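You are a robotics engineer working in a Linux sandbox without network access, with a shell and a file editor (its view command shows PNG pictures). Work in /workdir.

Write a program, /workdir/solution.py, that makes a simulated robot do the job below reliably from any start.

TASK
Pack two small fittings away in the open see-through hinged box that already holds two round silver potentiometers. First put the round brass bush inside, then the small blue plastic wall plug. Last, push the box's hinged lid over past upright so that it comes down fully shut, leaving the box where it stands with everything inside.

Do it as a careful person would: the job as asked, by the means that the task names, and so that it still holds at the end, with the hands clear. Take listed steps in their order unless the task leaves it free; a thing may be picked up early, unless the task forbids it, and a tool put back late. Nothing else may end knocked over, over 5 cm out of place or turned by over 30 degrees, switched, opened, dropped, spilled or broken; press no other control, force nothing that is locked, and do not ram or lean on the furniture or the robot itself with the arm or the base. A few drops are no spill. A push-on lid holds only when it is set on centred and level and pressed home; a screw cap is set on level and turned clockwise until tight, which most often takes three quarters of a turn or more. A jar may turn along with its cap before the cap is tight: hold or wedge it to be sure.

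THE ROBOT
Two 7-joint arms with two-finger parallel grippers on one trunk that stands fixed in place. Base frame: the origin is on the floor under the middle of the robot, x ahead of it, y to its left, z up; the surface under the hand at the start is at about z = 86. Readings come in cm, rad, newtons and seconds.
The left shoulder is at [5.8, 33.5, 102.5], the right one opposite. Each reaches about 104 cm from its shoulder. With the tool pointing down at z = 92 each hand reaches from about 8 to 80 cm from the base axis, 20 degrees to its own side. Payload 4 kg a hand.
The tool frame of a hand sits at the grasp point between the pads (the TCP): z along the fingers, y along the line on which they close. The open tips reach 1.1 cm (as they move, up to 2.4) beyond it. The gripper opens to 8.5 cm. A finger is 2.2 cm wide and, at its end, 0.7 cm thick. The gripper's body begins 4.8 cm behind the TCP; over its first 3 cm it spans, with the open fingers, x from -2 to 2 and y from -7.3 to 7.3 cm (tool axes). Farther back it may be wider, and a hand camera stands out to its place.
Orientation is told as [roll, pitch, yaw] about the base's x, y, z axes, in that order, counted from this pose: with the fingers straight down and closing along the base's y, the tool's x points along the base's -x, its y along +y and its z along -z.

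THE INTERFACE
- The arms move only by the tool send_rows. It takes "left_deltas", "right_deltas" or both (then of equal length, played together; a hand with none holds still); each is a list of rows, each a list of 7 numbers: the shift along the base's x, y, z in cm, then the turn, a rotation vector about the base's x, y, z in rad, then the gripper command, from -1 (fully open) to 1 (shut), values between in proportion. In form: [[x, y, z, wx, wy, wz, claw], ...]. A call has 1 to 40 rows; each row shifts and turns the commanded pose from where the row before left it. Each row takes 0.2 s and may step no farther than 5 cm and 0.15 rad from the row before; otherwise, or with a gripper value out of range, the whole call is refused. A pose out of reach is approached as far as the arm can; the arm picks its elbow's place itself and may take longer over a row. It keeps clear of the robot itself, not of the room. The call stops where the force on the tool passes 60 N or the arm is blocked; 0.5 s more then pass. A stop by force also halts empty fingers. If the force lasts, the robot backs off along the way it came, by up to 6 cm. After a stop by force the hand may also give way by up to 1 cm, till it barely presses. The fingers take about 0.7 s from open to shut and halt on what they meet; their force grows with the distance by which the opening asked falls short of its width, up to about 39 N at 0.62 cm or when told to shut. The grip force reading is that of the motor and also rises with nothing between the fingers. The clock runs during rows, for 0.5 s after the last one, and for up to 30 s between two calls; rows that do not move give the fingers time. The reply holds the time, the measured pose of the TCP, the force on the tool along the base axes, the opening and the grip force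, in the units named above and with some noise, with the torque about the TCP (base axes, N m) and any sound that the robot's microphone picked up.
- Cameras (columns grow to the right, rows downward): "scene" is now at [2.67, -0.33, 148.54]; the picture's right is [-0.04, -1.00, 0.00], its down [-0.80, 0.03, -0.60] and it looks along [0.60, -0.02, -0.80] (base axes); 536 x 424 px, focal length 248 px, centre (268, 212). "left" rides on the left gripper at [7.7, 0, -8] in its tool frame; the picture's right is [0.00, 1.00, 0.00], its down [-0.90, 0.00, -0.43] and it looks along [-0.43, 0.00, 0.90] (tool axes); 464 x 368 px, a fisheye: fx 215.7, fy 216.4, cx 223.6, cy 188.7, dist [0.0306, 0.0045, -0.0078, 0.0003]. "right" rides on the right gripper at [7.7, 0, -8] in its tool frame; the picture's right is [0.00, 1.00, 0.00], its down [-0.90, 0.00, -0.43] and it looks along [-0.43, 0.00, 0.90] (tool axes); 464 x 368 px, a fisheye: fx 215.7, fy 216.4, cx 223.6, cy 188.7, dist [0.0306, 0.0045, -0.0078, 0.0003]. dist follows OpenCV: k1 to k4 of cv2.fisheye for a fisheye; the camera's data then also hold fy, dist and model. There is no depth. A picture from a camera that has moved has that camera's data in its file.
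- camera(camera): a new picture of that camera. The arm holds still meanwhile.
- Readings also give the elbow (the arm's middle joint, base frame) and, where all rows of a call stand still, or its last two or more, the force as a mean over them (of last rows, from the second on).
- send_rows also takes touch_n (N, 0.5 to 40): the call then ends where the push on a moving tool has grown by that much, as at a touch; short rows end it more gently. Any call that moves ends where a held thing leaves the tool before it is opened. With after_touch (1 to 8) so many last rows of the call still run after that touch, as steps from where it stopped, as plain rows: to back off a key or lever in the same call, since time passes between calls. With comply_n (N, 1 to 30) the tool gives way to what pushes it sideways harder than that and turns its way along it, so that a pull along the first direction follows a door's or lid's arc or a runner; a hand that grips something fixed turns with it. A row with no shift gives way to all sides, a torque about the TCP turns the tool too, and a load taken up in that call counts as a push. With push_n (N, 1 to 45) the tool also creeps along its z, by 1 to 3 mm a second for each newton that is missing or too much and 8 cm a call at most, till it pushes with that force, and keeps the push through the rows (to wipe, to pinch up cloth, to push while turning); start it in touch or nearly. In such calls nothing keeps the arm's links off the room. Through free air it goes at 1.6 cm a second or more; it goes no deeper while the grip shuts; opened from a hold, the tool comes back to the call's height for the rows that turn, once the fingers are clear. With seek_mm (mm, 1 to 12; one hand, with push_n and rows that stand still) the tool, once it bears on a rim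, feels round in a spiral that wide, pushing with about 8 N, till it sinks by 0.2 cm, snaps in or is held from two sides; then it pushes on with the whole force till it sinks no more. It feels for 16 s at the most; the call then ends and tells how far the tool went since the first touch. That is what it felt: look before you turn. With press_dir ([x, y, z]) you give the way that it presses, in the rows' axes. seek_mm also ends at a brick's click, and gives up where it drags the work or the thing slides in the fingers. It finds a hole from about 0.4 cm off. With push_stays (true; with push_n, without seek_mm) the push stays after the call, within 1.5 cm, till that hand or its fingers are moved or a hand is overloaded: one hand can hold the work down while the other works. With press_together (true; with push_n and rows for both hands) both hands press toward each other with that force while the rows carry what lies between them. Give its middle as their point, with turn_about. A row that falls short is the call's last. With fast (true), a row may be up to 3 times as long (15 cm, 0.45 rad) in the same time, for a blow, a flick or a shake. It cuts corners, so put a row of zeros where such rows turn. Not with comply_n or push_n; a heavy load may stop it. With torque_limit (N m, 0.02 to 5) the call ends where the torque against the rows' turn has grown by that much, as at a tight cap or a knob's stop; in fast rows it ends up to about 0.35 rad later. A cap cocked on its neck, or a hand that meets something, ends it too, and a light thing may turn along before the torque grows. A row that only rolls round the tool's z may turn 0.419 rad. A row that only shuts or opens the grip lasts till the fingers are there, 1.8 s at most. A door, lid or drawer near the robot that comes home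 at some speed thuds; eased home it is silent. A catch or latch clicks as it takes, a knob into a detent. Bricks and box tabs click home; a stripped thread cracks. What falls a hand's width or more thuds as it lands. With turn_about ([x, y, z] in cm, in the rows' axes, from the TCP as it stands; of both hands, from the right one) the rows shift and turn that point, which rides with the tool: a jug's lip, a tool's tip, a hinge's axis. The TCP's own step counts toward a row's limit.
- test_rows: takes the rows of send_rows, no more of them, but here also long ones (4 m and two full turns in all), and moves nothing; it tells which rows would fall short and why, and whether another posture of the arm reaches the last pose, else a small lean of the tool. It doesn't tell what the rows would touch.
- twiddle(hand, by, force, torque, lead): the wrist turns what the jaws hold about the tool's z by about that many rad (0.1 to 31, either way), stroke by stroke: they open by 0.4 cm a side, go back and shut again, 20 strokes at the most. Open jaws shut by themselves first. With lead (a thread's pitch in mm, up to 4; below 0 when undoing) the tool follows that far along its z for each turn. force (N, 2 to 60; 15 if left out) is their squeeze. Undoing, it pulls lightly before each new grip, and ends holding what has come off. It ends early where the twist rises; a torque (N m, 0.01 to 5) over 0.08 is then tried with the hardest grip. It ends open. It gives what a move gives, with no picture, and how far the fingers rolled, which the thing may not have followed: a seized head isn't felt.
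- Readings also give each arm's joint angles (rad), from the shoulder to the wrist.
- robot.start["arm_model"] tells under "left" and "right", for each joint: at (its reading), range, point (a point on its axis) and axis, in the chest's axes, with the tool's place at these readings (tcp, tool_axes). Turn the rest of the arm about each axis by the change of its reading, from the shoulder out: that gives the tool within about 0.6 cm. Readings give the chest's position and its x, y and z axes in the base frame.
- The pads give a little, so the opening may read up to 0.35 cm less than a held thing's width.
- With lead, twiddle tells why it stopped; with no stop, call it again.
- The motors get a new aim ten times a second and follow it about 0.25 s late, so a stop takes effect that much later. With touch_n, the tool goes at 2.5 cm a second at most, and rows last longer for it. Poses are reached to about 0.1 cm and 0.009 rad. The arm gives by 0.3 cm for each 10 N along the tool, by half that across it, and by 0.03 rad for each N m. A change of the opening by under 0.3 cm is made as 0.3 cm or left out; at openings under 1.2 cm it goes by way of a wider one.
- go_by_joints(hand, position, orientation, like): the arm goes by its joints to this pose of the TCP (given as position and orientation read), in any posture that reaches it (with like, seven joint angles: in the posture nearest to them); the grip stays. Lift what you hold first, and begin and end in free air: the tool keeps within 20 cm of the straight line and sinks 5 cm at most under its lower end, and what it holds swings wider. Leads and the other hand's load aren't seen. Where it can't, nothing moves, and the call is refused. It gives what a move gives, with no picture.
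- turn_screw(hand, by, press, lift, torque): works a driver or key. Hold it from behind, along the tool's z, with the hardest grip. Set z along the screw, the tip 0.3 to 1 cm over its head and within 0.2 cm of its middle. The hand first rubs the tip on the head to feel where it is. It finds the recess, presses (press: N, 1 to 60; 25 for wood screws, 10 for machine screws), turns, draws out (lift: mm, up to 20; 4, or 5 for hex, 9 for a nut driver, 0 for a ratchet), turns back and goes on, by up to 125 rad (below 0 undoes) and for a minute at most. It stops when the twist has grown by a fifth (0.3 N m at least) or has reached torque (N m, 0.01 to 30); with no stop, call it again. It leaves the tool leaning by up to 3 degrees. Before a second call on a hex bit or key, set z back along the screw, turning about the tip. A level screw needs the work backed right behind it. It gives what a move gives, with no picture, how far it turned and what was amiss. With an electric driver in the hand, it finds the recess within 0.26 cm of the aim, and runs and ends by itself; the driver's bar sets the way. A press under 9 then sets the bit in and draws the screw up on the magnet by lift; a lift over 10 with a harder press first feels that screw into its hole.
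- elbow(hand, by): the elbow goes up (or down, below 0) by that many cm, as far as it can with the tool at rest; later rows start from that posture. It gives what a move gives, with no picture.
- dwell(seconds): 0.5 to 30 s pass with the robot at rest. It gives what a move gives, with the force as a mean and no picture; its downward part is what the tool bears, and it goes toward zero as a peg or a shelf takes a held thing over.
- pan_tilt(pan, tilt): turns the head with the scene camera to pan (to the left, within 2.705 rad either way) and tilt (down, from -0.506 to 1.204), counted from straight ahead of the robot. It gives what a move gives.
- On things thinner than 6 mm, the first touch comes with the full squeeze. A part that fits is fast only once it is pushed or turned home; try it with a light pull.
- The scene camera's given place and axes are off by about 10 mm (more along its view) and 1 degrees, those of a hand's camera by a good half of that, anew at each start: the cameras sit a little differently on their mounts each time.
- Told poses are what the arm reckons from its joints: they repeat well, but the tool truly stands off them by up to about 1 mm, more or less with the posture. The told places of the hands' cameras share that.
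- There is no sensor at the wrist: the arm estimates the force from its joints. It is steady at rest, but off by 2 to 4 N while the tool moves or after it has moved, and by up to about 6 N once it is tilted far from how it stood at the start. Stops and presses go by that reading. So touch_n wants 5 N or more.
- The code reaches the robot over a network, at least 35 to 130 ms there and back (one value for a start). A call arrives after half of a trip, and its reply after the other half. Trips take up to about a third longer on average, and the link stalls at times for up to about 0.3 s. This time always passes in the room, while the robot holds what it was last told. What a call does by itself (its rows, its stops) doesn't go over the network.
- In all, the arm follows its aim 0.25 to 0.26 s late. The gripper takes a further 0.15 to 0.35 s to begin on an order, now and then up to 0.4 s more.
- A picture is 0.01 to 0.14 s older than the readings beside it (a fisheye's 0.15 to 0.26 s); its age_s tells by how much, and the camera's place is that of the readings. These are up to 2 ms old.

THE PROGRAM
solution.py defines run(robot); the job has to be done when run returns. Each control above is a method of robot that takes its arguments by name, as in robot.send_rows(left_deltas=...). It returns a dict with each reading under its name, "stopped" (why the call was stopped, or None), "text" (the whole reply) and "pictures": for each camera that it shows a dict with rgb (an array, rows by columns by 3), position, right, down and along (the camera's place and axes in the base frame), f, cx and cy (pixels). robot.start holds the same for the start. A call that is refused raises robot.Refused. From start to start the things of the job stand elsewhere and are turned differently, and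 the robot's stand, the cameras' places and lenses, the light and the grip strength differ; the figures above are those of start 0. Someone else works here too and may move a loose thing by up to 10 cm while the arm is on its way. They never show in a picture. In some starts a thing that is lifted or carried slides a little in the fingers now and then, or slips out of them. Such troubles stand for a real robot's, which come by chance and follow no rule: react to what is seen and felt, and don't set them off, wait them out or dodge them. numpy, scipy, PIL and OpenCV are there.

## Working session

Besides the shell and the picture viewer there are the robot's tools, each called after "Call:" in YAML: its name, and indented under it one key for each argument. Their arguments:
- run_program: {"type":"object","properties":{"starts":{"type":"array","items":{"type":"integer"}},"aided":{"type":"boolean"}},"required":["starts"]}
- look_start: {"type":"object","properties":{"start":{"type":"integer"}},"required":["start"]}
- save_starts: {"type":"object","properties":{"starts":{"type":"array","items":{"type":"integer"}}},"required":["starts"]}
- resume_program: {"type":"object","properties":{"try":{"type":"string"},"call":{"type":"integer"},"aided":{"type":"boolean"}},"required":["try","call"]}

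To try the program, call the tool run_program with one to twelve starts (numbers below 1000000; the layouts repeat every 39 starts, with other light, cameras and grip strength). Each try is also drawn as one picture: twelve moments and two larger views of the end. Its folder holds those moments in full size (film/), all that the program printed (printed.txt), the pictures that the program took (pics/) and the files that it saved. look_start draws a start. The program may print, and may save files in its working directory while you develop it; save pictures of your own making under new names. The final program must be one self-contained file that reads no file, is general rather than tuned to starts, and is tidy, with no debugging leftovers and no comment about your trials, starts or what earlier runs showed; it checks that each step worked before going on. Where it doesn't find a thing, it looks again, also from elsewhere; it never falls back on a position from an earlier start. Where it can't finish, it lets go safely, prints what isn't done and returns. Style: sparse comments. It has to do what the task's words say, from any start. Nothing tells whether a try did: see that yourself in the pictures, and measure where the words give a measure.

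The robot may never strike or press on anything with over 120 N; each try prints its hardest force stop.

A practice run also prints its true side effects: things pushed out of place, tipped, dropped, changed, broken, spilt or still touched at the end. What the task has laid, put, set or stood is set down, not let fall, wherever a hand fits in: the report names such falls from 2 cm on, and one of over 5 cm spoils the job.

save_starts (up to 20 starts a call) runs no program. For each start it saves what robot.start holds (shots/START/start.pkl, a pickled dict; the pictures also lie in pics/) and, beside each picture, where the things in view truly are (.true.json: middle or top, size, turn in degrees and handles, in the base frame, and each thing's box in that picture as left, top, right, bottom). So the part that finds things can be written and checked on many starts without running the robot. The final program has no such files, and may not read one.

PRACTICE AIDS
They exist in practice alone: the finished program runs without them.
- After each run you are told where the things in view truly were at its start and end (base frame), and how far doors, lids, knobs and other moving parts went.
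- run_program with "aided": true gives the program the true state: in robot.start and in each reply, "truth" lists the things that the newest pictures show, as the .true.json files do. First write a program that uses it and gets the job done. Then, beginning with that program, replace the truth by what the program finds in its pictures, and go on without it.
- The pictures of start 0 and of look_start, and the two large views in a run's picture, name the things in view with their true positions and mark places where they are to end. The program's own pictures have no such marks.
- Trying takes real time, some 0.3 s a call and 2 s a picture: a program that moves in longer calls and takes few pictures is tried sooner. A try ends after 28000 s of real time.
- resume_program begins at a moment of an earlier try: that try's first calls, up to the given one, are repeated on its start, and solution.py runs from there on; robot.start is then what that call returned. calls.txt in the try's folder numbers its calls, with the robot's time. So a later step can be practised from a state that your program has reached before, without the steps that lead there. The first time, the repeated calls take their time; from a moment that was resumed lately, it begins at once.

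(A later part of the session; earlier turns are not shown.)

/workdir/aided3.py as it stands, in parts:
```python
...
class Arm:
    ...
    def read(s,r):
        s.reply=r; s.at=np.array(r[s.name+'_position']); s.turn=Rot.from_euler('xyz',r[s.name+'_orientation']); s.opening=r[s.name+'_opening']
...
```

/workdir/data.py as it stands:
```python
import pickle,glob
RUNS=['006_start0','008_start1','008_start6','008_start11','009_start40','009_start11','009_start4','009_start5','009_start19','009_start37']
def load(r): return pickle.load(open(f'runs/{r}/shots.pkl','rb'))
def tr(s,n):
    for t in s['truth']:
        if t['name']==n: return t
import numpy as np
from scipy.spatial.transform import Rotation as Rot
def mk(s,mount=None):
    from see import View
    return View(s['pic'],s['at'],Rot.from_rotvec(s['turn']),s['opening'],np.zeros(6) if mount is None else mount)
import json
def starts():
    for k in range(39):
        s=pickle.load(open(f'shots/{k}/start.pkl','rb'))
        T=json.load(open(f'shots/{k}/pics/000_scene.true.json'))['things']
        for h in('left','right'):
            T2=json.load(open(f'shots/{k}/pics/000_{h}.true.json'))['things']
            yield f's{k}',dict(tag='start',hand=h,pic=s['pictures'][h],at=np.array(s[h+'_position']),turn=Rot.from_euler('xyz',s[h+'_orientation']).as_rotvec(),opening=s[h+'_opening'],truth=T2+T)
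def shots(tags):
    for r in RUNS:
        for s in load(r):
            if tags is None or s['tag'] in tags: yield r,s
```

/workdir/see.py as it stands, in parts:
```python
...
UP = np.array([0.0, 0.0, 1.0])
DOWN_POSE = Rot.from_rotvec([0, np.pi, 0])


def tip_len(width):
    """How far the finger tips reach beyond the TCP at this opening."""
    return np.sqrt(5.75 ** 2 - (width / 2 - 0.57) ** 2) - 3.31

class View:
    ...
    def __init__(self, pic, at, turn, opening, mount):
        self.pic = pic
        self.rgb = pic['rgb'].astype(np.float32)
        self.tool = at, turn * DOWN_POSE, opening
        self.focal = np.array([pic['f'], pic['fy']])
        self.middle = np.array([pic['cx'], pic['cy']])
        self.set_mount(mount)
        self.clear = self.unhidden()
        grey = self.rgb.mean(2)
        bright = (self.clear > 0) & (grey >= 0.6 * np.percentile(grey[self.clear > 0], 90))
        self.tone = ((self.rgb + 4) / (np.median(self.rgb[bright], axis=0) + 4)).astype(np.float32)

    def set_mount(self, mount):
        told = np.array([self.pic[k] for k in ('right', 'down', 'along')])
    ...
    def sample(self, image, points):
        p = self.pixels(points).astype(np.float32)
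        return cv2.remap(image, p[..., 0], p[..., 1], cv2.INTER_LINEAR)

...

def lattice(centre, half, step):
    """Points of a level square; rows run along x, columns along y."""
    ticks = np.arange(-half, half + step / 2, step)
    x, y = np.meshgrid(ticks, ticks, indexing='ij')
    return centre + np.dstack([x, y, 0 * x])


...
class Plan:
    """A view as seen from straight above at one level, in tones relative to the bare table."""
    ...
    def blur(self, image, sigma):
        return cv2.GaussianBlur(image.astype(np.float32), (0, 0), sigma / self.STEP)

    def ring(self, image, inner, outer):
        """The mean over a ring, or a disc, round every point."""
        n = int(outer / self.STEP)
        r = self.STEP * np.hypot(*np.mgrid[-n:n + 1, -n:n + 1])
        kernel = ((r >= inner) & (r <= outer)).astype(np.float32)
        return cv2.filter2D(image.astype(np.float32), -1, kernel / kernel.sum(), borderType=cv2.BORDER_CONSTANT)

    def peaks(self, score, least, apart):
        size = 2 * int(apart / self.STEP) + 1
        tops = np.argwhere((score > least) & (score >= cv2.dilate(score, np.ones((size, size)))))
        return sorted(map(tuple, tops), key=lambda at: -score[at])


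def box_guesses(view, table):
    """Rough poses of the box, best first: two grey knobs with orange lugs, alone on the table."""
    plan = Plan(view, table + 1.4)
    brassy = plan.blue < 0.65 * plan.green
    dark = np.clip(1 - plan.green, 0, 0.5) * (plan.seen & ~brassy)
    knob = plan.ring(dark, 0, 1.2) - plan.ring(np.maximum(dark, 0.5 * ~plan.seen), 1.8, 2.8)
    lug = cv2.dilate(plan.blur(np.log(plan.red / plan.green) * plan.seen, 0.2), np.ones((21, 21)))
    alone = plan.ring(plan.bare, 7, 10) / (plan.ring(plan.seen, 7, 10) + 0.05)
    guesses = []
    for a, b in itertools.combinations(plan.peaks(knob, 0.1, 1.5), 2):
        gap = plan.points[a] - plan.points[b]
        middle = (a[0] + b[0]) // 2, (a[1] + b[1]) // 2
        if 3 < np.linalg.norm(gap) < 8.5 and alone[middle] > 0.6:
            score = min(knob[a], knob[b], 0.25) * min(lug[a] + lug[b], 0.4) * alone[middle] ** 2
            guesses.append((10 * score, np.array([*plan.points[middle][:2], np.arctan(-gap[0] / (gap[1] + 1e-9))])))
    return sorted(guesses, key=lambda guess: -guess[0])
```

View /workdir/v/a.png

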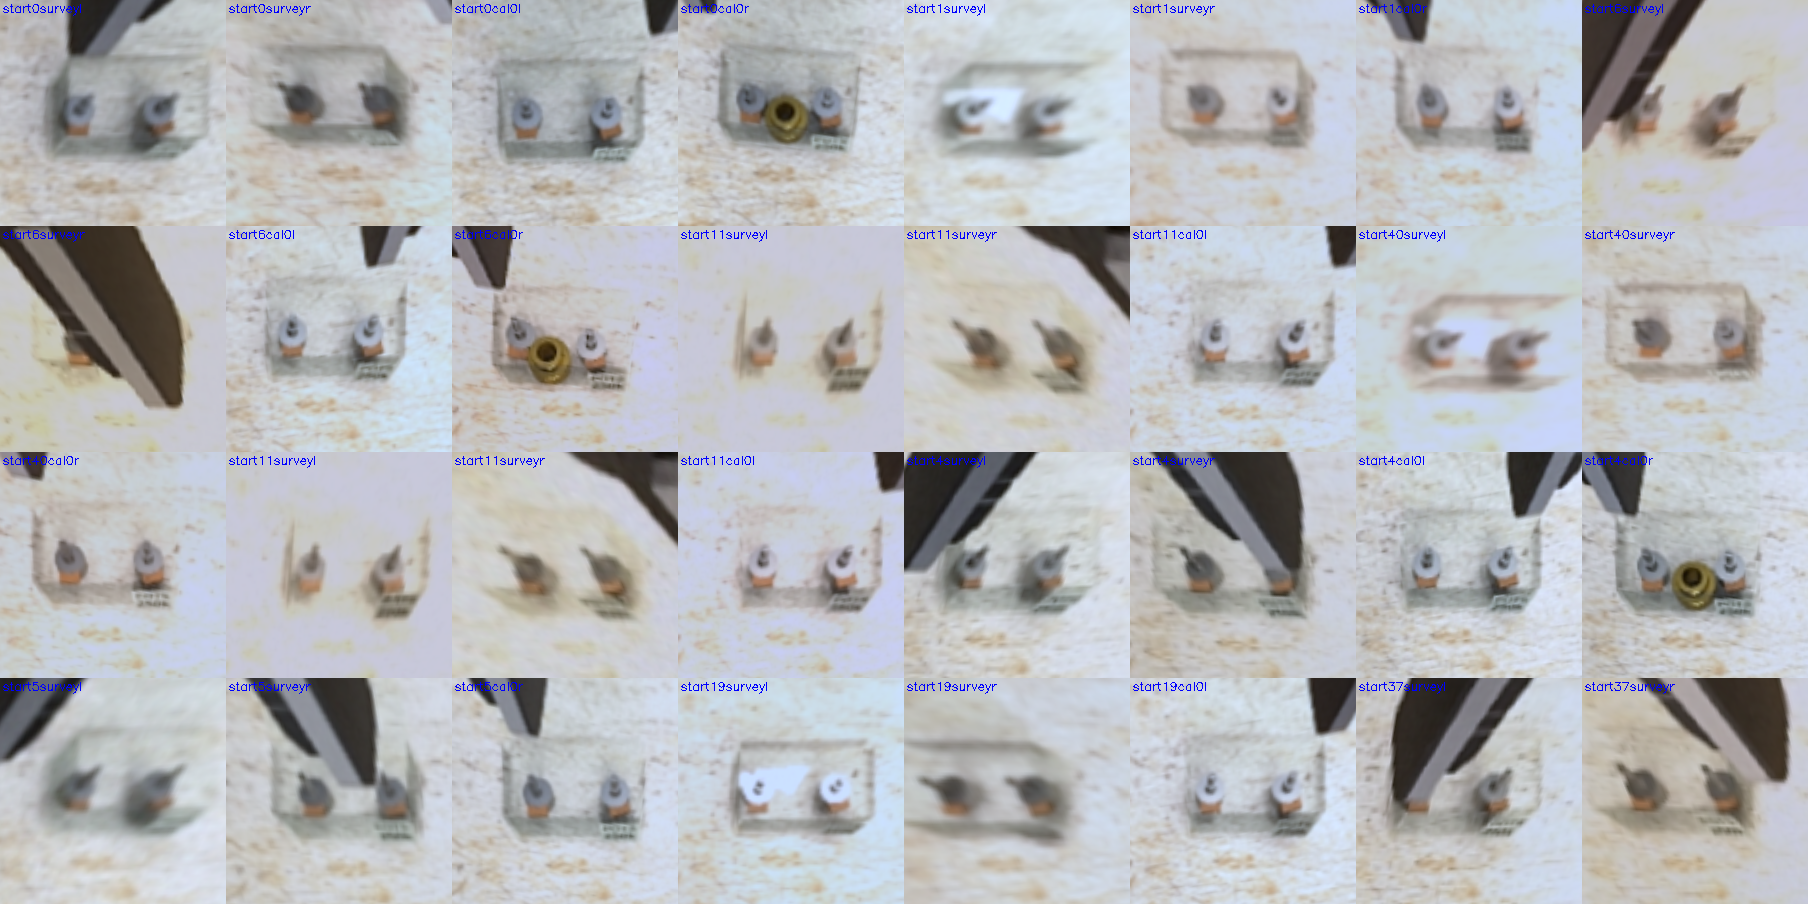

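```bash
cd /workdir && python3 - <<'E'
s=open('see.py').read()
s=s[:s.index('def box_guesses')]
s=s.replace("""DOWN_POSE = Rot.from_rotvec([0, np.pi, 0])
""","""DOWN_POSE = Rot.from_rotvec([0, np.pi, 0])

BOX_HALF, WALL, RIM, FLOOR = (3.1, 5.25), 0.3, 3.6, 0.4
BUSH_RINGS = [(1.7, 0.0), (1.7, 1.17), (1.2, 1.8)]
PLUG_LONG, PLUG_THICK = 4.6, 0.44
""")
s=s.replace('''def lattice(centre, half, step):
    """Points of a level square; rows run along x, columns along y."""
    ticks = np.arange(-half, half + step / 2, step)
    x, y = np.meshgrid(ticks, ticks, indexing='ij')
    return centre + np.dstack([x, y, 0 * x])
''','''def heading(yaw):
    return np.array([np.cos(yaw), np.sin(yaw), 0.0])


def lattice(centre, half, step, yaw=0.0):
    """Points of a level square; the first index runs along the heading."""
    n = round(half / step)
    ticks = step * np.arange(-n, n + 1)
    return centre + ticks[:, None, None] * heading(yaw) + ticks[None, :, None] * heading(yaw + np.pi / 2)
''')
s+='''def box_guesses(view, table):
    """(score, place) wherever two grey knobs with orange lugs stand alone on the table."""
    plan = Plan(view, table + 1.4)
    brassy = plan.blue < 0.65 * plan.green
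    dark = np.clip(1 - plan.green, 0, 0.5) * (plan.seen & ~brassy)
    knob = plan.ring(dark, 0, 1.2) - plan.ring(np.maximum(dark, 0.5 * ~plan.seen), 1.8, 2.8)
    lug = cv2.dilate(plan.blur(np.log(plan.red / plan.green) * plan.seen, 0.2), np.ones((21, 21)))
    alone = plan.ring(plan.bare, 7, 10) / (plan.ring(plan.seen, 7, 10) + 0.05)
    black = plan.ring(plan.seen & (plan.green < 0.3) & ~brassy, 0, 5)
    guesses = []
    for a, b in itertools.combinations(plan.peaks(knob, 0.08, 1.5), 2):
        middle = (a[0] + b[0]) // 2, (a[1] + b[1]) // 2
        if 3.5 < np.linalg.norm(plan.points[a] - plan.points[b]) < 8.5 and alone[middle] > 0.6:
            score = min(knob[a], knob[b], 0.2) * min(lug[a] + lug[b], 0.4) * alone[middle] ** 2
            guesses.append((12.5 * score * np.exp(-15 * black[middle]), plan.points[middle] - 1.4 * UP))
    return guesses


def rim_contrast(view, centre, yaw, reach, step):
    """For boxes round centre: how clearly each of the four walls ends at its rim, as seen by this view."""
    grid = lattice(centre + RIM * UP, reach + 6, step, yaw)
    grey = cv2.GaussianBlur(view.sample(view.grey, grid), (0, 0), 0.5 * step / 0.1)
    seen = view.sample(view.clear, grid) > 0.99
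    gap, n, walls = max(1, round(0.1 / step)), round(reach / step), []
    inner = slice(len(grid) // 2 - n, len(grid) // 2 + n + 1)
    for axis in (0, 1):
        more, less = np.roll(grey, -gap, axis), np.roll(grey, gap, axis)
        rise = np.tanh((more - less) / (0.1 * (more + less) + 1e-3)) * np.roll(seen, gap, axis) * np.roll(seen, -gap, axis)
        length = 2 * round((BOX_HALF[1 - axis] - 0.5) / step) + 1
        line = cv2.blur(rise, (1, length) if axis else (length, 1))
        camera = (view.origin - grid[inner, inner]) @ heading(yaw + axis * np.pi / 2)
        for side in (-1, 1):
            outer_edge = np.roll(line, -side * round(BOX_HALF[axis] / step), axis)[inner, inner]
            inner_edge = np.roll(line, -side * round((BOX_HALF[axis] - WALL) / step), axis)[inner, inner]
            walls.append(side * np.where(side * camera < BOX_HALF[axis], outer_edge, -inner_edge))
    return np.array(walls), grid[inner, inner] - RIM * UP


def fit_rim(view, centre, yaw, reach, swing):
    """The box's middle, its heading and the contrast of its walls, searched within reach and swing."""
    for step, turn in ((0.15, 0.05), (0.05, 0.0125)):
        fits = []
        for angle in yaw + turn * np.arange(-round(swing / turn), round(swing / turn) + 1):
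            walls, places = rim_contrast(view, centre, angle, reach, step)
            total = np.tanh(1.5 * walls).sum(0)
            i, j = np.unravel_index(total.argmax(), total.shape)
            fits.append((total[i, j], places[i, j], angle, walls[:, i, j]))
        _, centre, yaw, walls = max(fits, key=lambda fit: fit[0])
        reach, swing = 0.3, 0.05
    return centre, yaw, walls
'''
s=s.replace("""        self.tone = ((self.rgb + 4) / (np.median(self.rgb[bright], axis=0) + 4)).astype(np.float32)
""","""        self.tone = ((self.rgb + 4) / (np.median(self.rgb[bright], axis=0) + 4)).astype(np.float32)
        self.grey = self.tone.mean(2)
""")
open('see.py','w').write(s)
E
cat > c8.py <<'E'
from data import *
from see import *
import time
np.set_printoptions(precision=2,suppress=True,linewidth=200)
G=[];B=[]
for r,s in [*starts(),*shots(['survey','cal0','cal1'])]:
    v=mk(s); t=tr(s,'clear parts box')
    if not t: continue
    g=box_guesses(v,86)
    c=np.array(t['centre']); vis=v.sample(v.clear,(c+[[0,4,0],[0,-4,0],[0,0,0]])[None]).min()
    good=max([sc for sc,p in g if np.linalg.norm(p[:2]-c[:2])<3.5]+[0])
    bad=max([(sc,tuple((p-c)[:2].round())) for sc,p in g if np.linalg.norm(p[:2]-c[:2])>=3.5]+[(0,0)])
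    if vis>.99: G.append(good)
    B.append(bad[0])
    if (vis>.99 and good<0.5) or bad[0]>0.25: print(r,s['tag'],s['hand'][0],int(vis),int(np.linalg.norm(v.origin-c)),round(good,2),bad)
print(np.sort(G)); print(np.sort(B)[-20:])
E
python3 c8.py | sed 's/np.float..//g'
cat > c10.py <<'E'
from data import *
from see import *
import time
np.set_printoptions(precision=2,suppress=True,linewidth=200)
M=pickle.load(open('mounts.pkl','rb'))
for tag in ['cal2','plug_in','bush_held3','plug_held3']:
  for r,s in shots([tag]):
    if (r,s['hand']) not in M or r in('008_start11','008_start1'): continue
    v=mk(s,M[r,s['hand']]); t=tr(s,'clear parts box')
    if not t: continue
    c=np.array(t['centre']); c[2]=86; t0=time.time()
    top=tag in('cal2','plug_in')
    p,y,w=fit_rim(v,c+([2,-1.5,0] if top else [0.3,0.4,0]),0.03,10 if top else 1.5,np.pi/2 if top else 0.2)
    print(tag,r,s['hand'][0],(p-c)[:2],round(np.degrees(y)-90-t['yaw'],1),w,round(time.time()-t0,2))
E
python3 c10.py
```

```text
s0 start l 1 47 0.88 ((0.4255734), ((12.0), (29.0)))
s0 start r 0 44 0 ((0.4179357), ((11.0), (-29.0)))
s1 start l 1 37 0.84 ((0.7235078), ((12.0), (-18.0)))
s1 start r 1 46 0.89 ((0.5161315), ((12.0), (-30.0)))
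s2 start l 1 57 0.65 ((0.45821497), ((13.0), (28.0)))
s2 start r 0 49 0 ((0.5663954), ((11.0), (-17.0)))
s3 start l 0 46 0 ((0.38620883), ((12.0), (29.0)))
s3 start r 0 47 0 ((0.46095514), ((11.0), (-15.0)))
s4 start r 0 51 0 ((0.6175983), ((9.0), (-29.0)))
s5 start l 0 42 0 ((0.33314514), ((-18.0), (50.0)))
s5 start r 0 49 0.18 ((0.51443857), ((11.0), (-17.0)))
s6 start l 0 47 0 ((0.3873403), ((14.0), (29.0)))
s6 start r 0 60 0.51 ((0.40342724), ((10.0), (-17.0)))
s7 start l 1 42 0.87 ((0.50205076), ((13.0), (-15.0)))
s7 start r 1 41 0.88 ((0.54320365), ((13.0), (-15.0)))
s8 start l 1 42 0.9 ((0.27906683), ((-5.0), (50.0)))
s8 start r 1 42 0.9 ((0.7151795), ((11.0), (-56.0)))
s9 start l 0 51 0 ((0.5085163), ((12.0), (29.0)))
s9 start r 1 59 0.86 ((0.43000683), ((12.0), (3.0)))
s10 start l 1 81 0 ((0.49229357), ((-19.0), (50.0)))
s10 start r 1 55 0.8 ((0.29339677), ((11.0), (-28.0)))
s11 start l 1 53 0 ((0.5790203), ((13.0), (5.0)))
s11 start r 0 50 0 ((0.47263274), ((10.0), (-23.0)))
s12 start l 0 55 0 ((0.5075637), ((12.0), (12.0)))
s12 start r 0 44 0 ((0.62729365), ((13.0), (-22.0)))
s13 start l 1 52 0.65 ((0.44200766), ((17.0), (1.0)))
s13 start r 0 53 0 ((0.51894796), ((11.0), (-27.0)))
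s14 start l 1 40 0.81 ((0.5798829), ((11.0), (-19.0)))
s14 start r 1 39 0.88 ((0.42167124), ((10.0), (-23.0)))
s15 start r 1 47 0.89 ((0.6635024), ((13.0), (-25.0)))
s16 start l 0 51 0.75 ((0.3874081), ((12.0), (29.0)))
s16 start r 0 56 0 ((0.5090972), ((11.0), (-18.0)))
s17 start l 0 50 0 ((0.38766348), ((13.0), (29.0)))
s17 start r 0 57 0 ((0.3474081), ((12.0), (-19.0)))
s18 start l 1 38 0.88 ((0.37786898), ((13.0), (-15.0)))
s18 start r 1 44 0.89 ((0.5719353), ((14.0), (-28.0)))
s19 start l 1 47 0.9 ((0.3855632), ((14.0), (5.0)))
s19 start r 1 43 0.91 ((0.7042332), ((12.0), (-18.0)))
s20 start l 0 53 0.35 ((0.301772), ((12.0), (28.0)))
s20 start r 0 54 0 ((0.6081172), ((13.0), (-16.0)))
s21 start l 0 50 0.89 ((0.28494114), ((13.0), (29.0)))
s21 start r 1 54 0.83 ((0.26989457), ((8.0), (-25.0)))
s22 start l 0 49 0.08 ((0.32435927), ((13.0), (28.0)))
s22 start r 0 53 0 ((0.3758284), ((11.0), (-30.0)))
s23 start l 1 41 0.9 ((0.6060499), ((12.0), (-16.0)))
s23 start r 1 50 0.9 ((0.6016809), ((13.0), (-19.0)))
s24 start l 0 50 0 ((0.5567491), ((11.0), (28.0)))
s24 start r 0 60 0 ((0.61867625), ((10.0), (-28.0)))
s25 start l 0 47 0.82 ((0.32471946), ((14.0), (-0.0)))
s25 start r 0 45 0.49 ((0.48839444), ((11.0), (-18.0)))
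s26 start l 0 56 0.15 ((0.36704728), ((12.0), (13.0)))
s26 start r 0 53 0.72 ((0.6731019), ((11.0), (-17.0)))
s27 start l 0 54 0 ((0.43696332), ((13.0), (29.0)))
s27 start r 1 44 0.88 ((0.58764696), ((12.0), (-16.0)))
s28 start l 1 40 0.89 ((0.31034482), ((15.0), (6.0)))
s28 start r 1 50 0.9 ((0.653512), ((13.0), (-17.0)))
s29 start l 0 43 0 ((0.36311767), ((-2.0), (15.0)))
s29 start r 0 47 0 ((0.50271076), ((12.0), (-29.0)))
s30 start l 0 55 0 ((0.43113676), ((12.0), (28.0)))
s30 start r 0 48 0 ((0.5983775), ((11.0), (-16.0)))
s31 start l 0 49 0.5 ((0.48752704), ((14.0), (29.0)))
s31 start r 0 57 0 ((0.45692095), ((11.0), (-26.0)))
s32 start l 1 46 0.84 ((0.3972577), ((13.0), (29.0)))
s32 start r 1 48 0.86 ((0.45305747), ((10.0), (-16.0)))
s33 start l 1 39 0.8 ((0.28422928), ((2.0), (4.0)))
s33 start r 0 46 0 ((0.566713), ((13.0), (-16.0)))
s34 start l 1 46 0.88 ((0.399984), ((12.0), (29.0)))
s34 start r 1 49 0.9 ((0.4212733), ((11.0), (-22.0)))
s35 start l 0 51 0 ((0.42522287), ((12.0), (29.0)))
s35 start r 1 41 0.89 ((0.46486193), ((12.0), (-16.0)))
s36 start l 1 55 0.34 ((0.50734586), ((15.0), (0.0)))
s36 start r 0 44 0 ((0.4981766), ((13.0), (-21.0)))
s37 start l 1 76 0 ((0.29380494), ((-18.0), (53.0)))
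s37 start r 0 45 0 ((0.355861), ((11.0), (-16.0)))
s38 start l 1 49 0.89 ((0.27565402), ((11.0), (12.0)))
s38 start r 0 50 0 ((0.5705072), ((10.0), (-30.0)))
006_start0 survey l 1 41 0.89 ((0.3265692), ((12.0), (29.0)))
006_start0 survey r 1 44 0.88 ((0.4390493), ((11.0), (-25.0)))
006_start0 cal0 l 1 30 0.76 ((0.32164827), ((10.0), (-21.0)))
006_start0 cal1 l 1 22 0.86 ((0.48999506), ((14.0), (30.0)))
006_start0 cal0 r 1 30 0.88 ((0.35883346), ((13.0), (-14.0)))
006_start0 cal1 r 1 22 0.81 ((0.5094904), ((15.0), (30.0)))
008_start1 survey l 1 45 0.77 ((0.47939005), ((-5.0), (46.0)))
008_start1 survey r 1 38 0.91 ((0.7035051), ((13.0), (-19.0)))
008_start1 cal0 r 1 31 0.9 ((0.71317273), ((13.0), (-18.0)))
008_start1 cal1 r 1 21 0.9 ((0.5343793), ((13.0), (-31.0)))
008_start6 survey l 0 49 0 ((0.522639), ((12.0), (29.0)))
008_start6 survey r 0 47 0 ((0.5428228), ((13.0), (-18.0)))
008_start6 cal0 l 1 31 0.88 ((0.25324953), ((14.0), (6.0)))
008_start6 cal1 l 1 21 0.87 ((0.45427176), ((12.0), (27.0)))
008_start6 cal0 r 1 31 0.87 ((0.3974196), ((14.0), (-16.0)))
008_start6 cal1 r 1 21 0.86 ((0.6118501), ((14.0), (29.0)))
008_start11 survey l 1 44 0.52 ((0.37670943), ((13.0), (4.0)))
008_start11 survey r 1 55 0 ((0.6589875), ((17.0), (-46.0)))
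008_start11 cal0 l 1 31 0.89 ((0.43107966), ((13.0), (-25.0)))
008_start11 cal1 l 1 21 0.88 ((0.5036892), ((12.0), (-33.0)))
009_start40 survey l 1 45 0.89 ((0.564477), ((12.0), (29.0)))
009_start40 survey r 1 37 0.91 ((0.4976391), ((11.0), (-21.0)))
009_start40 cal0 r 1 31 0.89 ((0.44126073), ((11.0), (-16.0)))
009_start40 cal1 r 1 21 0.89 ((0.4569332), ((11.0), (-28.0)))
009_start11 survey l 1 44 0.5 ((0.40195745), ((13.0), (4.0)))
009_start11 survey r 1 55 0 ((0.6625704), ((17.0), (-46.0)))
009_start11 cal0 l 1 31 0.9 ((0.43163812), ((13.0), (-25.0)))
009_start11 cal1 l 1 21 0.89 ((0.5053705), ((13.0), (-34.0)))
009_start4 survey l 0 46 0.48 ((0.41449007), ((12.0), (29.0)))
009_start4 survey r 0 44 0.75 ((0.55855834), ((11.0), (-28.0)))
009_start4 cal0 l 1 31 0.89 ((0.48536816), ((9.0), (-23.0)))
009_start4 cal1 l 1 21 0.85 ((0.55747336), ((10.0), (-26.0)))
009_start4 cal0 r 1 31 0.83 ((0.5392593), ((14.0), (-16.0)))
009_start4 cal1 r 1 21 0.75 ((0.49122548), ((12.0), (-31.0)))
009_start5 survey l 1 49 0.75 ((0.5390472), ((12.0), (29.0)))
009_start5 survey r 0 42 0.2 ((0.5131631), ((11.0), (-17.0)))
009_start5 cal0 r 1 31 0.84 ((0.53763896), ((12.0), (-16.0)))
009_start5 cal1 r 1 21 0.88 ((0.5855158), ((9.0), (-23.0)))
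009_start19 survey l 1 36 0.88 ((0.61382294), ((13.0), (-23.0)))
009_start19 survey r 1 49 0.23 ((0.7389169), ((19.0), (-33.0)))
009_start19 cal0 l 1 31 0.89 ((0.5292791), ((13.0), (-24.0)))
009_start19 cal1 l 1 21 0.84 ((0.5672234), ((13.0), (-27.0)))
009_start37 survey l 0 44 0.41 ((0.3508409), ((12.0), (29.0)))
009_start37 survey r 1 47 0.87 ((0.34518906), ((14.0), (-32.0)))
009_start37 cal0 l 1 31 0.84 ((0.43034297), ((11.0), (-27.0)))
009_start37 cal1 l 1 21 0.87 ((0.48106205), ((10.0), (-25.0)))
009_start37 cal0 r 1 31 0.86 ((0.44425914), ((14.0), (25.0)))
009_start37 cal1 r 1 21 0.77 ((0.4877483), ((9.0), (-24.0)))
[0.   0.   0.   0.   0.   0.23 0.34 0.5  0.52 0.65 0.65 0.75 0.75 0.76 0.76 0.77 0.77 0.8  0.8  0.81 0.81 0.83 0.83 0.84 0.84 0.84 0.84 0.84 0.85 0.86 0.86 0.86 0.86 0.86 0.87 0.87 0.87 0.87 0.87
 0.88 0.88 0.88 0.88 0.88 0.88 0.88 0.88 0.88 0.88 0.88 0.88 0.89 0.89 0.89 0.89 0.89 0.89 0.89 0.89 0.89 0.89 0.89 0.89 0.89 0.89 0.9  0.9  0.9  0.9  0.9  0.9  0.9  0.9  0.9  0.9  0.91 0.91 0.91]
[0.6  0.6  0.61 0.61 0.61 0.61 0.62 0.62 0.63 0.65 0.66 0.66 0.66 0.67 0.7  0.7  0.71 0.72 0.72 0.74]
cal2 006_start0 l [ 0.08 -0.11] 0.3 [0.9  0.81 0.88 0.86] 0.89
cal2 006_start0 r [-0.04  0.1 ] 0.7 [0.82 0.78 0.73 0.79] 0.88
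cal2 008_start6 l [-0.08 -0.21] -0.4 [0.9  0.79 0.76 0.84] 1.14
cal2 008_start6 r [0.03 0.04] -0.9 [0.85 0.78 0.7  0.8 ] 1.1
cal2 009_start40 r [ 0.13 -0.16] -0.4 [0.87 0.79 0.73 0.86] 1.03
cal2 009_start11 l [-0.02 -0.06] 0.3 [0.82 0.78 0.62 0.79] 1.09
cal2 009_start4 l [0.03 0.04] 0.3 [0.89 0.83 0.85 0.9 ] 0.9
cal2 009_start4 r [0.03 0.04] 0.3 [0.91 0.83 0.87 0.91] 1.11
cal2 009_start5 r [ 0.01 -0.01] 0.3 [0.85 0.78 0.73 0.81] 0.98
cal2 009_start19 l [-0.02 -0.01] 0.3 [0.83 0.76 0.81 0.73] 1.23
cal2 009_start37 l [-0.07  0.09] 0.3 [0.87 0.85 0.87 0.79] 1.16
cal2 009_start37 r [-0.07 -0.01] 0.3 [0.88 0.81 0.76 0.88] 1.14
plug_in 006_start0 r [-0.02  0.04] 0.1 [0.87 0.77 0.83 0.91] 1.09
plug_in 008_start6 r [0.   0.09] 0.0 [0.89 0.8  0.78 0.86] 1.17
plug_in 009_start40 r [ 0.11 -0.21] 0.0 [0.83 0.8  0.74 0.84] 1.11
plug_in 009_start11 l [-0.02 -0.11] -0.1 [0.82 0.77 0.68 0.81] 1.18
plug_in 009_start4 r [ 0.06 -0.01] 0.0 [0.87 0.85 0.91 0.88] 1.13
plug_in 009_start5 r [ 0.01 -0.01] 0.3 [0.86 0.79 0.76 0.75] 1.1
plug_in 009_start19 l [ 0.03 -0.06] 0.6 [0.76 0.78 0.73 0.83] 1.01
plug_in 009_start37 r [-0.04 -0.01] 0.0 [0.8  0.8  0.74 0.87] 1.04
bush_held3 008_start6 l [ 0.49 -0.  ] -1.1 [ 0.32 -0.    0.74  0.76] 0.18
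bush_held3 008_start6 l [ 0.57 -0.03] -1.1 [ 0.26 -0.    0.64  0.7 ] 0.18
bush_held3 009_start40 r [ 0.17 -0.2 ] -0.4 [0.74 0.22 0.79 0.75] 0.18
bush_held3 009_start11 l [-0.06  0.06] 0.3 [0.58 0.1  0.38 0.7 ] 0.18
bush_held3 009_start4 l [0.06 0.04] 0.3 [0.78 0.   0.75 0.8 ] 0.17
bush_held3 009_start5 r [ 0.01 -0.01] 0.3 [0.59 0.16 0.71 0.87] 0.18
bush_held3 009_start19 l [-0.06 -0.04] 0.3 [0.68 0.   0.61 0.85] 0.18
bush_held3 009_start37 l [-0.04  0.09] 0.3 [0.73 0.   0.83 0.8 ] 0.18
plug_held3 006_start0 r [-0.12  0.13] 0.7 [ 0.51  0.38 -0.    0.83] 0.17
plug_held3 008_start6 r [-0.01  0.06] -0.9 [ 0.59  0.4  -0.    0.67] 0.18
plug_held3 009_start40 r [ 0.04 -0.19] -0.4 [ 0.66  0.39 -0.    0.85] 0.18
plug_held3 009_start11 l [-0.01 -0.09] -0.4 [0.71 0.35 0.7  0.  ] 0.18
plug_held3 009_start4 r [0.09 0.01] 0.3 [ 0.65  0.45 -0.    0.82] 0.18
plug_held3 009_start5 r [ 0.04 -0.09] 0.3 [ 0.58  0.49 -0.    0.82] 0.18
plug_held3 009_start19 l [-0.01 -0.09] -0.4 [0.61 0.42 0.73 0.  ] 0.18
plug_held3 009_start37 r [-0.11 -0.04] -0.4 [ 0.61  0.38 -0.    0.82] 0.18
```

```bash
cd /workdir && python3 - <<'E'
s=open('see.py').read()
a=s.index('def box_guesses'); b=s.index('def rim_contrast')
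s=s[:a]+'''def box_guesses(view, table):
    """(score, place) wherever two grey knobs with orange lugs stand alone on the table."""
    plan = Plan(view, table + 1.4)
    brassy = plan.blue < 0.65 * plan.green
    dark = np.clip(1 - plan.green, 0, 0.5) * (plan.seen & ~brassy)
    knob = plan.ring(dark, 0, 1.2) - plan.ring(np.maximum(dark, 0.5 * ~plan.seen), 1.8, 2.8)
    lug = cv2.dilate(plan.blur(np.log(plan.red / plan.green) * plan.seen, 0.2), np.ones((21, 21)))
    clutter = plan.ring(plan.seen & (plan.blue < 0.65), 6.5, 9) + plan.ring(plan.seen & (plan.green < 0.3) & ~brassy, 0, 6.5)
    shown = plan.ring(plan.seen, 6.5, 9)
    guesses = []
    for a, b in itertools.combinations(plan.peaks(knob, 0.08, 1.5), 2):
        middle = (a[0] + b[0]) // 2, (a[1] + b[1]) // 2
        if 3.5 < np.linalg.norm(plan.points[a] - plan.points[b]) < 8.5 and shown[middle] > 0.6:
            score = min(knob[a], knob[b], 0.16) / 0.16 * min(lug[a] + lug[b], 0.35) / 0.35
            guesses.append((score * np.exp(-8 * clutter[middle]), plan.points[middle] - 1.4 * UP))
    return guesses


'''+s[b:]
open('see.py','w').write(s)
E
sed -i 's/bad\[0\]>0.25/bad[0]>0.4/' c8.py; python3 c8.py | sed 's/np.float..//g'
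```

```text
s0 start l 1 47 1.0 ((0.61839813), ((-8.0), (46.0)))
s0 start r 0 44 0 ((0.45821443), ((17.0), (-35.0)))
s1 start l 1 37 1.0 ((0.57792217), ((-4.0), (46.0)))
s1 start r 1 46 1.0 ((0.44163287), ((12.0), (-30.0)))
s2 start l 1 57 0.84 ((0.53246737), ((13.0), (13.0)))
s3 start l 0 46 0 ((0.5445006), ((-4.0), (46.0)))
s4 start l 0 44 0 ((0.5074854), ((-6.0), (45.0)))
s5 start l 0 42 0 ((0.52637947), ((-6.0), (45.0)))
s6 start l 0 47 0 ((0.5200045), ((-7.0), (45.0)))
s7 start l 1 42 0.99 ((0.5953945), ((-4.0), (46.0)))
s7 start r 1 41 1.0 ((0.45470604), ((12.0), (-29.0)))
s8 start l 1 42 1.0 ((0.55717796), ((-4.0), (47.0)))
s8 start r 1 42 1.0 ((0.4355147), ((13.0), (-17.0)))
s9 start l 0 51 0 ((0.48017818), ((14.0), (29.0)))
s10 start l 1 81 0 ((0.67345834), ((-7.0), (46.0)))
s11 start l 1 53 0 ((0.5543506), ((13.0), (5.0)))
s12 start l 0 55 0 ((0.605431), ((12.0), (14.0)))
s12 start r 0 44 0 ((0.4103658), ((13.0), (-26.0)))
s13 start l 1 52 0.84 ((0.76075417), ((16.0), (-2.0)))
s14 start l 1 40 1.0 ((0.6572448), ((-4.0), (45.0)))
s15 start l 1 47 0.49 ((0.594589), ((-5.0), (44.0)))
s15 start r 1 47 1.0 ((0.7968958), ((-2.0), (14.0)))
s16 start l 0 51 1.0 ((0.44421703), ((16.0), (1.0)))
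s16 start r 0 56 0 ((0.65538), ((-5.0), (-2.0)))
s18 start l 1 38 0.99 ((0.57169646), ((-4.0), (45.0)))
s19 start l 1 47 1.0 ((0.664402), ((-5.0), (44.0)))
s19 start r 1 43 1.0 ((0.40853924), ((12.0), (-16.0)))
s20 start l 0 53 0.51 ((0.4325485), ((-8.0), (45.0)))
s21 start l 0 50 1.0 ((0.5150997), ((-4.0), (46.0)))
s22 start l 0 49 0.34 ((0.58037776), ((-4.0), (2.0)))
s23 start l 1 41 1.0 ((0.6405538), ((-4.0), (45.0)))
s23 start r 1 50 1.0 ((0.48907393), ((12.0), (-25.0)))
s24 start l 0 50 0 ((0.80713665), ((13.0), (28.0)))
s24 start r 0 60 0 ((0.43811283), ((10.0), (-28.0)))
s25 start l 0 47 1.0 ((0.5137068), ((-7.0), (45.0)))
s26 start l 0 56 0.41 ((0.46759441), ((14.0), (14.0)))
s27 start l 0 54 0 ((0.57635945), ((-5.0), (45.0)))
s27 start r 1 44 1.0 ((0.43164635), ((11.0), (-29.0)))
s28 start l 1 40 1.0 ((0.58818376), ((-4.0), (47.0)))
s28 start r 1 50 1.0 ((0.41671303), ((14.0), (-23.0)))
s29 start l 0 43 0 ((0.57480085), ((-5.0), (45.0)))
s30 start l 0 55 0 ((0.51000106), ((12.0), (28.0)))
s31 start l 0 49 0.81 ((0.47656202), ((15.0), (14.0)))
s32 start l 1 46 1.0 ((0.6519275), ((-4.0), (46.0)))
s33 start l 1 39 0.63 ((0.59137774), ((-5.0), (45.0)))
s34 start l 1 46 0.96 ((0.67345834), ((-5.0), (45.0)))
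s35 start l 0 51 0 ((0.50665516), ((-8.0), (46.0)))
s35 start r 1 41 1.0 ((0.4538952), ((11.0), (-21.0)))
s37 start l 1 76 0 ((0.24567431), ((9.0), (57.0)))
s38 start l 1 49 1.0 ((0.5647728), ((-6.0), (43.0)))
006_start0 survey l 1 41 1.0 ((0.6345119), ((-5.0), (46.0)))
006_start0 survey r 1 44 1.0 ((0.57491225), ((21.0), (-36.0)))
006_start0 cal1 l 1 22 0.96 ((0.5959607), ((14.0), (28.0)))
006_start0 cal1 r 1 22 0.96 ((0.45212188), ((12.0), (27.0)))
008_start1 survey l 1 45 0.97 ((0.81731874), ((-5.0), (46.0)))
008_start1 cal0 r 1 31 1.0 ((0.5159566), ((13.0), (-18.0)))
008_start6 cal1 l 1 21 0.96 ((0.40280238), ((12.0), (27.0)))
008_start6 cal1 r 1 21 0.97 ((0.79638875), ((14.0), (29.0)))
008_start11 survey r 1 55 0 ((0.43325824), ((17.0), (-46.0)))
008_start11 cal1 l 1 21 0.95 ((0.50147706), ((-5.0), (14.0)))
009_start40 survey l 1 45 1.0 ((0.82621914), ((-5.0), (46.0)))
009_start40 survey r 1 37 1.0 ((0.54758763), ((-1.0), (15.0)))
009_start11 survey l 1 44 0.71 ((0.42418304), ((17.0), (-0.0)))
009_start11 survey r 1 55 0 ((0.42536923), ((17.0), (-46.0)))
009_start4 survey l 0 46 0.68 ((0.58579963), ((-5.0), (45.0)))
009_start4 cal0 l 1 31 0.96 ((0.40402433), ((9.0), (-23.0)))
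009_start4 cal1 l 1 21 0.96 ((0.42326617), ((14.0), (29.0)))
009_start4 cal0 r 1 31 0.97 ((0.5117577), ((11.0), (-17.0)))
009_start5 survey l 1 49 1.0 ((0.69381905), ((-5.0), (45.0)))
009_start5 survey r 0 42 0.34 ((0.6363206), ((-2.0), (13.0)))
009_start5 cal0 r 1 31 0.77 ((0.49519822), ((-2.0), (13.0)))
009_start5 cal1 r 1 21 0.97 ((0.60490996), ((13.0), (28.0)))
009_start19 survey l 1 36 1.0 ((0.6026936), ((-7.0), (42.0)))
009_start19 survey r 1 49 0 ((0.43378627), ((12.0), (-43.0)))
009_start19 cal1 l 1 21 0.95 ((0.46865767), ((13.0), (29.0)))
009_start37 survey l 0 44 0.58 ((0.49192634), ((-6.0), (45.0)))
[0.   0.   0.   0.   0.   0.   0.49 0.56 0.63 0.71 0.74 0.76 0.77 0.78 0.81 0.84 0.84 0.92 0.92 0.94 0.95 0.95 0.96 0.96 0.96 0.96 0.96 0.96 0.96 0.97 0.97 0.97 0.97 0.97 0.97 0.98 0.98 0.98 0.99
 0.99 0.99 0.99 0.99 0.99 0.99 0.99 1.   1.   1.   1.   1.   1.   1.   1.   1.   1.   1.   1.   1.   1.   1.   1.   1.   1.   1.   1.   1.   1.   1.   1.   1.   1.   1.   1.   1.   1.   1.   1.  ]
[0.6  0.6  0.61 0.62 0.63 0.64 0.64 0.65 0.66 0.66 0.66 0.67 0.67 0.69 0.76 0.8  0.8  0.81 0.82 0.83]
```

```bash
cd /workdir && python3 - <<'E'
s=open('see.py').read()
a=s.index('def box_guesses'); b=s.index('def rim_contrast')
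s=s[:a]+'''def box_guesses(view, table):
    """(score, place) wherever two grey knobs with orange lugs stand alone on the table."""
    plan = Plan(view, table + 1.4)
    dark = np.where(plan.seen, np.clip(1 - plan.green, 0, 0.5), 0)
    knob = plan.ring(dark, 0, 1.2) - plan.ring(dark, 1.8, 2.8)
    lug = cv2.dilate(plan.blur(np.log(plan.red / plan.green) * plan.seen, 0.2), np.ones((21, 21)))
    foreign = plan.seen & ((plan.green < 0.35) | (plan.blue < 0.75 * plan.green))
    clutter = plan.ring(plan.seen & (plan.blue < 0.65), 6.5, 9) + 2 * plan.ring(foreign, 0, 6.5)
    shown = plan.ring(plan.seen, 0, 7)
    guesses = []
    for a, b in itertools.combinations(plan.peaks(knob, 0.08, 1.5), 2):
        middle = (a[0] + b[0]) // 2, (a[1] + b[1]) // 2
        if 4 < np.linalg.norm(plan.points[a] - plan.points[b]) < 8.5 and shown[middle] > 0.75:
            apart = min(knob[a], knob[b]) - max(knob[middle], 0)
            score = min(apart / 0.16, 1) * min((lug[a] + lug[b]) / 0.35, 1) * np.exp(-8 * clutter[middle])
            guesses.append((score, plan.points[middle] - 1.4 * UP))
    return guesses


'''+s[b:]
open('see.py','w').write(s)
E
sed -i 's/bad\[0\]>0.4/bad[0]>0.3/' c8.py; python3 c8.py | sed 's/np.float..//g'
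```

```text
s0 start r 0 44 0 ((0.34819612), ((17.0), (-35.0)))
s6 start l 0 47 0 ((0.35820973), ((14.0), (29.0)))
s9 start l 0 51 0 ((0.3803076), ((14.0), (29.0)))
s10 start l 1 81 0 ((0.22861521), ((-7.0), (45.0)))
s11 start l 1 53 1.0 ((0.51110005), ((13.0), (5.0)))
s12 start l 0 55 0.91 ((0.39379826), ((14.0), (5.0)))
s14 start l 1 40 1.0 ((0.31128907), ((-4.0), (45.0)))
s15 start l 1 47 0.46 ((0.25476706), ((-7.0), (44.0)))
s16 start l 0 51 1.0 ((0.31390604), ((12.0), (29.0)))
s16 start r 0 56 0 ((0.43777484), ((-5.0), (-2.0)))
s17 start l 0 50 0 ((0.36725122), ((15.0), (29.0)))
s19 start r 1 43 1.0 ((0.3454793), ((12.0), (-48.0)))
s22 start l 0 49 0.32 ((0.31876323), ((-3.0), (2.0)))
s23 start l 1 41 1.0 ((0.32595307), ((-4.0), (45.0)))
s23 start r 1 50 1.0 ((0.4306304), ((12.0), (-25.0)))
s24 start l 0 50 0 ((0.60411555), ((13.0), (28.0)))
s25 start r 0 45 0 ((0.39175326), ((18.0), (-36.0)))
s26 start l 0 56 0.23 ((0.46711785), ((14.0), (29.0)))
s27 start r 1 44 0 ((0.063063696), ((11.0), (-29.0)))
s30 start l 0 55 0.44 ((0.45622596), ((-5.0), (1.0)))
s31 start l 0 49 0.86 ((0.3239791), ((15.0), (6.0)))
s32 start l 1 46 1.0 ((0.3104473), ((-4.0), (46.0)))
s34 start l 1 46 0.93 ((0.32720488), ((2.0), (4.0)))
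s36 start l 1 55 1.0 ((0.3293094), ((14.0), (28.0)))
s37 start l 1 76 0 ((0.2319758), ((-5.0), (67.0)))
006_start0 survey l 1 41 0.98 ((0.3096078), ((-5.0), (46.0)))
006_start0 survey r 1 44 0.97 ((0.55352616), ((21.0), (-36.0)))
006_start0 cal1 l 1 22 0.79 ((0.404686), ((14.0), (30.0)))
006_start0 cal0 r 1 30 0 ((0.15025865), ((12.0), (-14.0)))
006_start0 cal1 r 1 22 0.22 ((0.55873936), ((15.0), (29.0)))
008_start1 survey l 1 45 0.97 ((0.5026986), ((-5.0), (46.0)))
008_start1 cal1 r 1 21 0.91 ((0.39761668), ((17.0), (30.0)))
008_start6 cal1 l 1 21 0.86 ((0.31687456), ((16.0), (30.0)))
008_start6 cal0 r 1 31 0.18 ((0.08488957), ((12.0), (21.0)))
008_start6 cal1 r 1 21 0.15 ((0.3662521), ((15.0), (29.0)))
008_start11 survey r 1 55 0 ((0.09569365), ((11.0), (-49.0)))
009_start40 survey l 1 45 1.0 ((0.5249561), ((-5.0), (46.0)))
009_start11 survey r 1 55 0 ((0.08717025), ((9.0), (-48.0)))
009_start4 cal1 l 1 21 0.81 ((0.30230337), ((-13.0), (8.0)))
009_start4 cal0 r 1 31 0 ((0.09240185), ((15.0), (25.0)))
009_start4 cal1 r 1 21 0 ((0.3572309), ((-9.0), (10.0)))
009_start5 survey l 1 49 1.0 ((0.3603009), ((-5.0), (45.0)))
009_start5 cal1 r 1 21 0.83 ((0.30864993), ((13.0), (28.0)))
009_start19 survey r 1 49 0 ((0.23661132), ((12.0), (-43.0)))
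009_start37 survey r 1 47 0.98 ((0.32464558), ((20.0), (-36.0)))
009_start37 cal0 r 1 31 0 ((0.30860525), ((14.0), (24.0)))
009_start37 cal1 r 1 21 0 ((0.21454963), ((12.0), (22.0)))
[0.   0.   0.   0.   0.   0.   0.   0.   0.   0.   0.   0.15 0.18 0.22 0.46 0.54 0.6  0.73 0.75 0.78 0.79 0.79 0.79 0.8  0.81 0.82 0.82 0.83 0.84 0.84 0.85 0.86 0.88 0.89 0.9  0.9  0.91 0.92 0.93
 0.93 0.93 0.93 0.95 0.95 0.96 0.96 0.96 0.97 0.97 0.97 0.97 0.98 0.98 0.98 0.98 0.98 0.99 0.99 0.99 1.   1.   1.   1.   1.   1.   1.   1.   1.   1.   1.   1.   1.   1.   1.   1.   1.   1.   1.  ]
[0.36 0.36 0.36 0.37 0.37 0.38 0.39 0.39 0.4  0.4  0.43 0.44 0.46 0.47 0.5  0.51 0.52 0.55 0.56 0.6 ]
```

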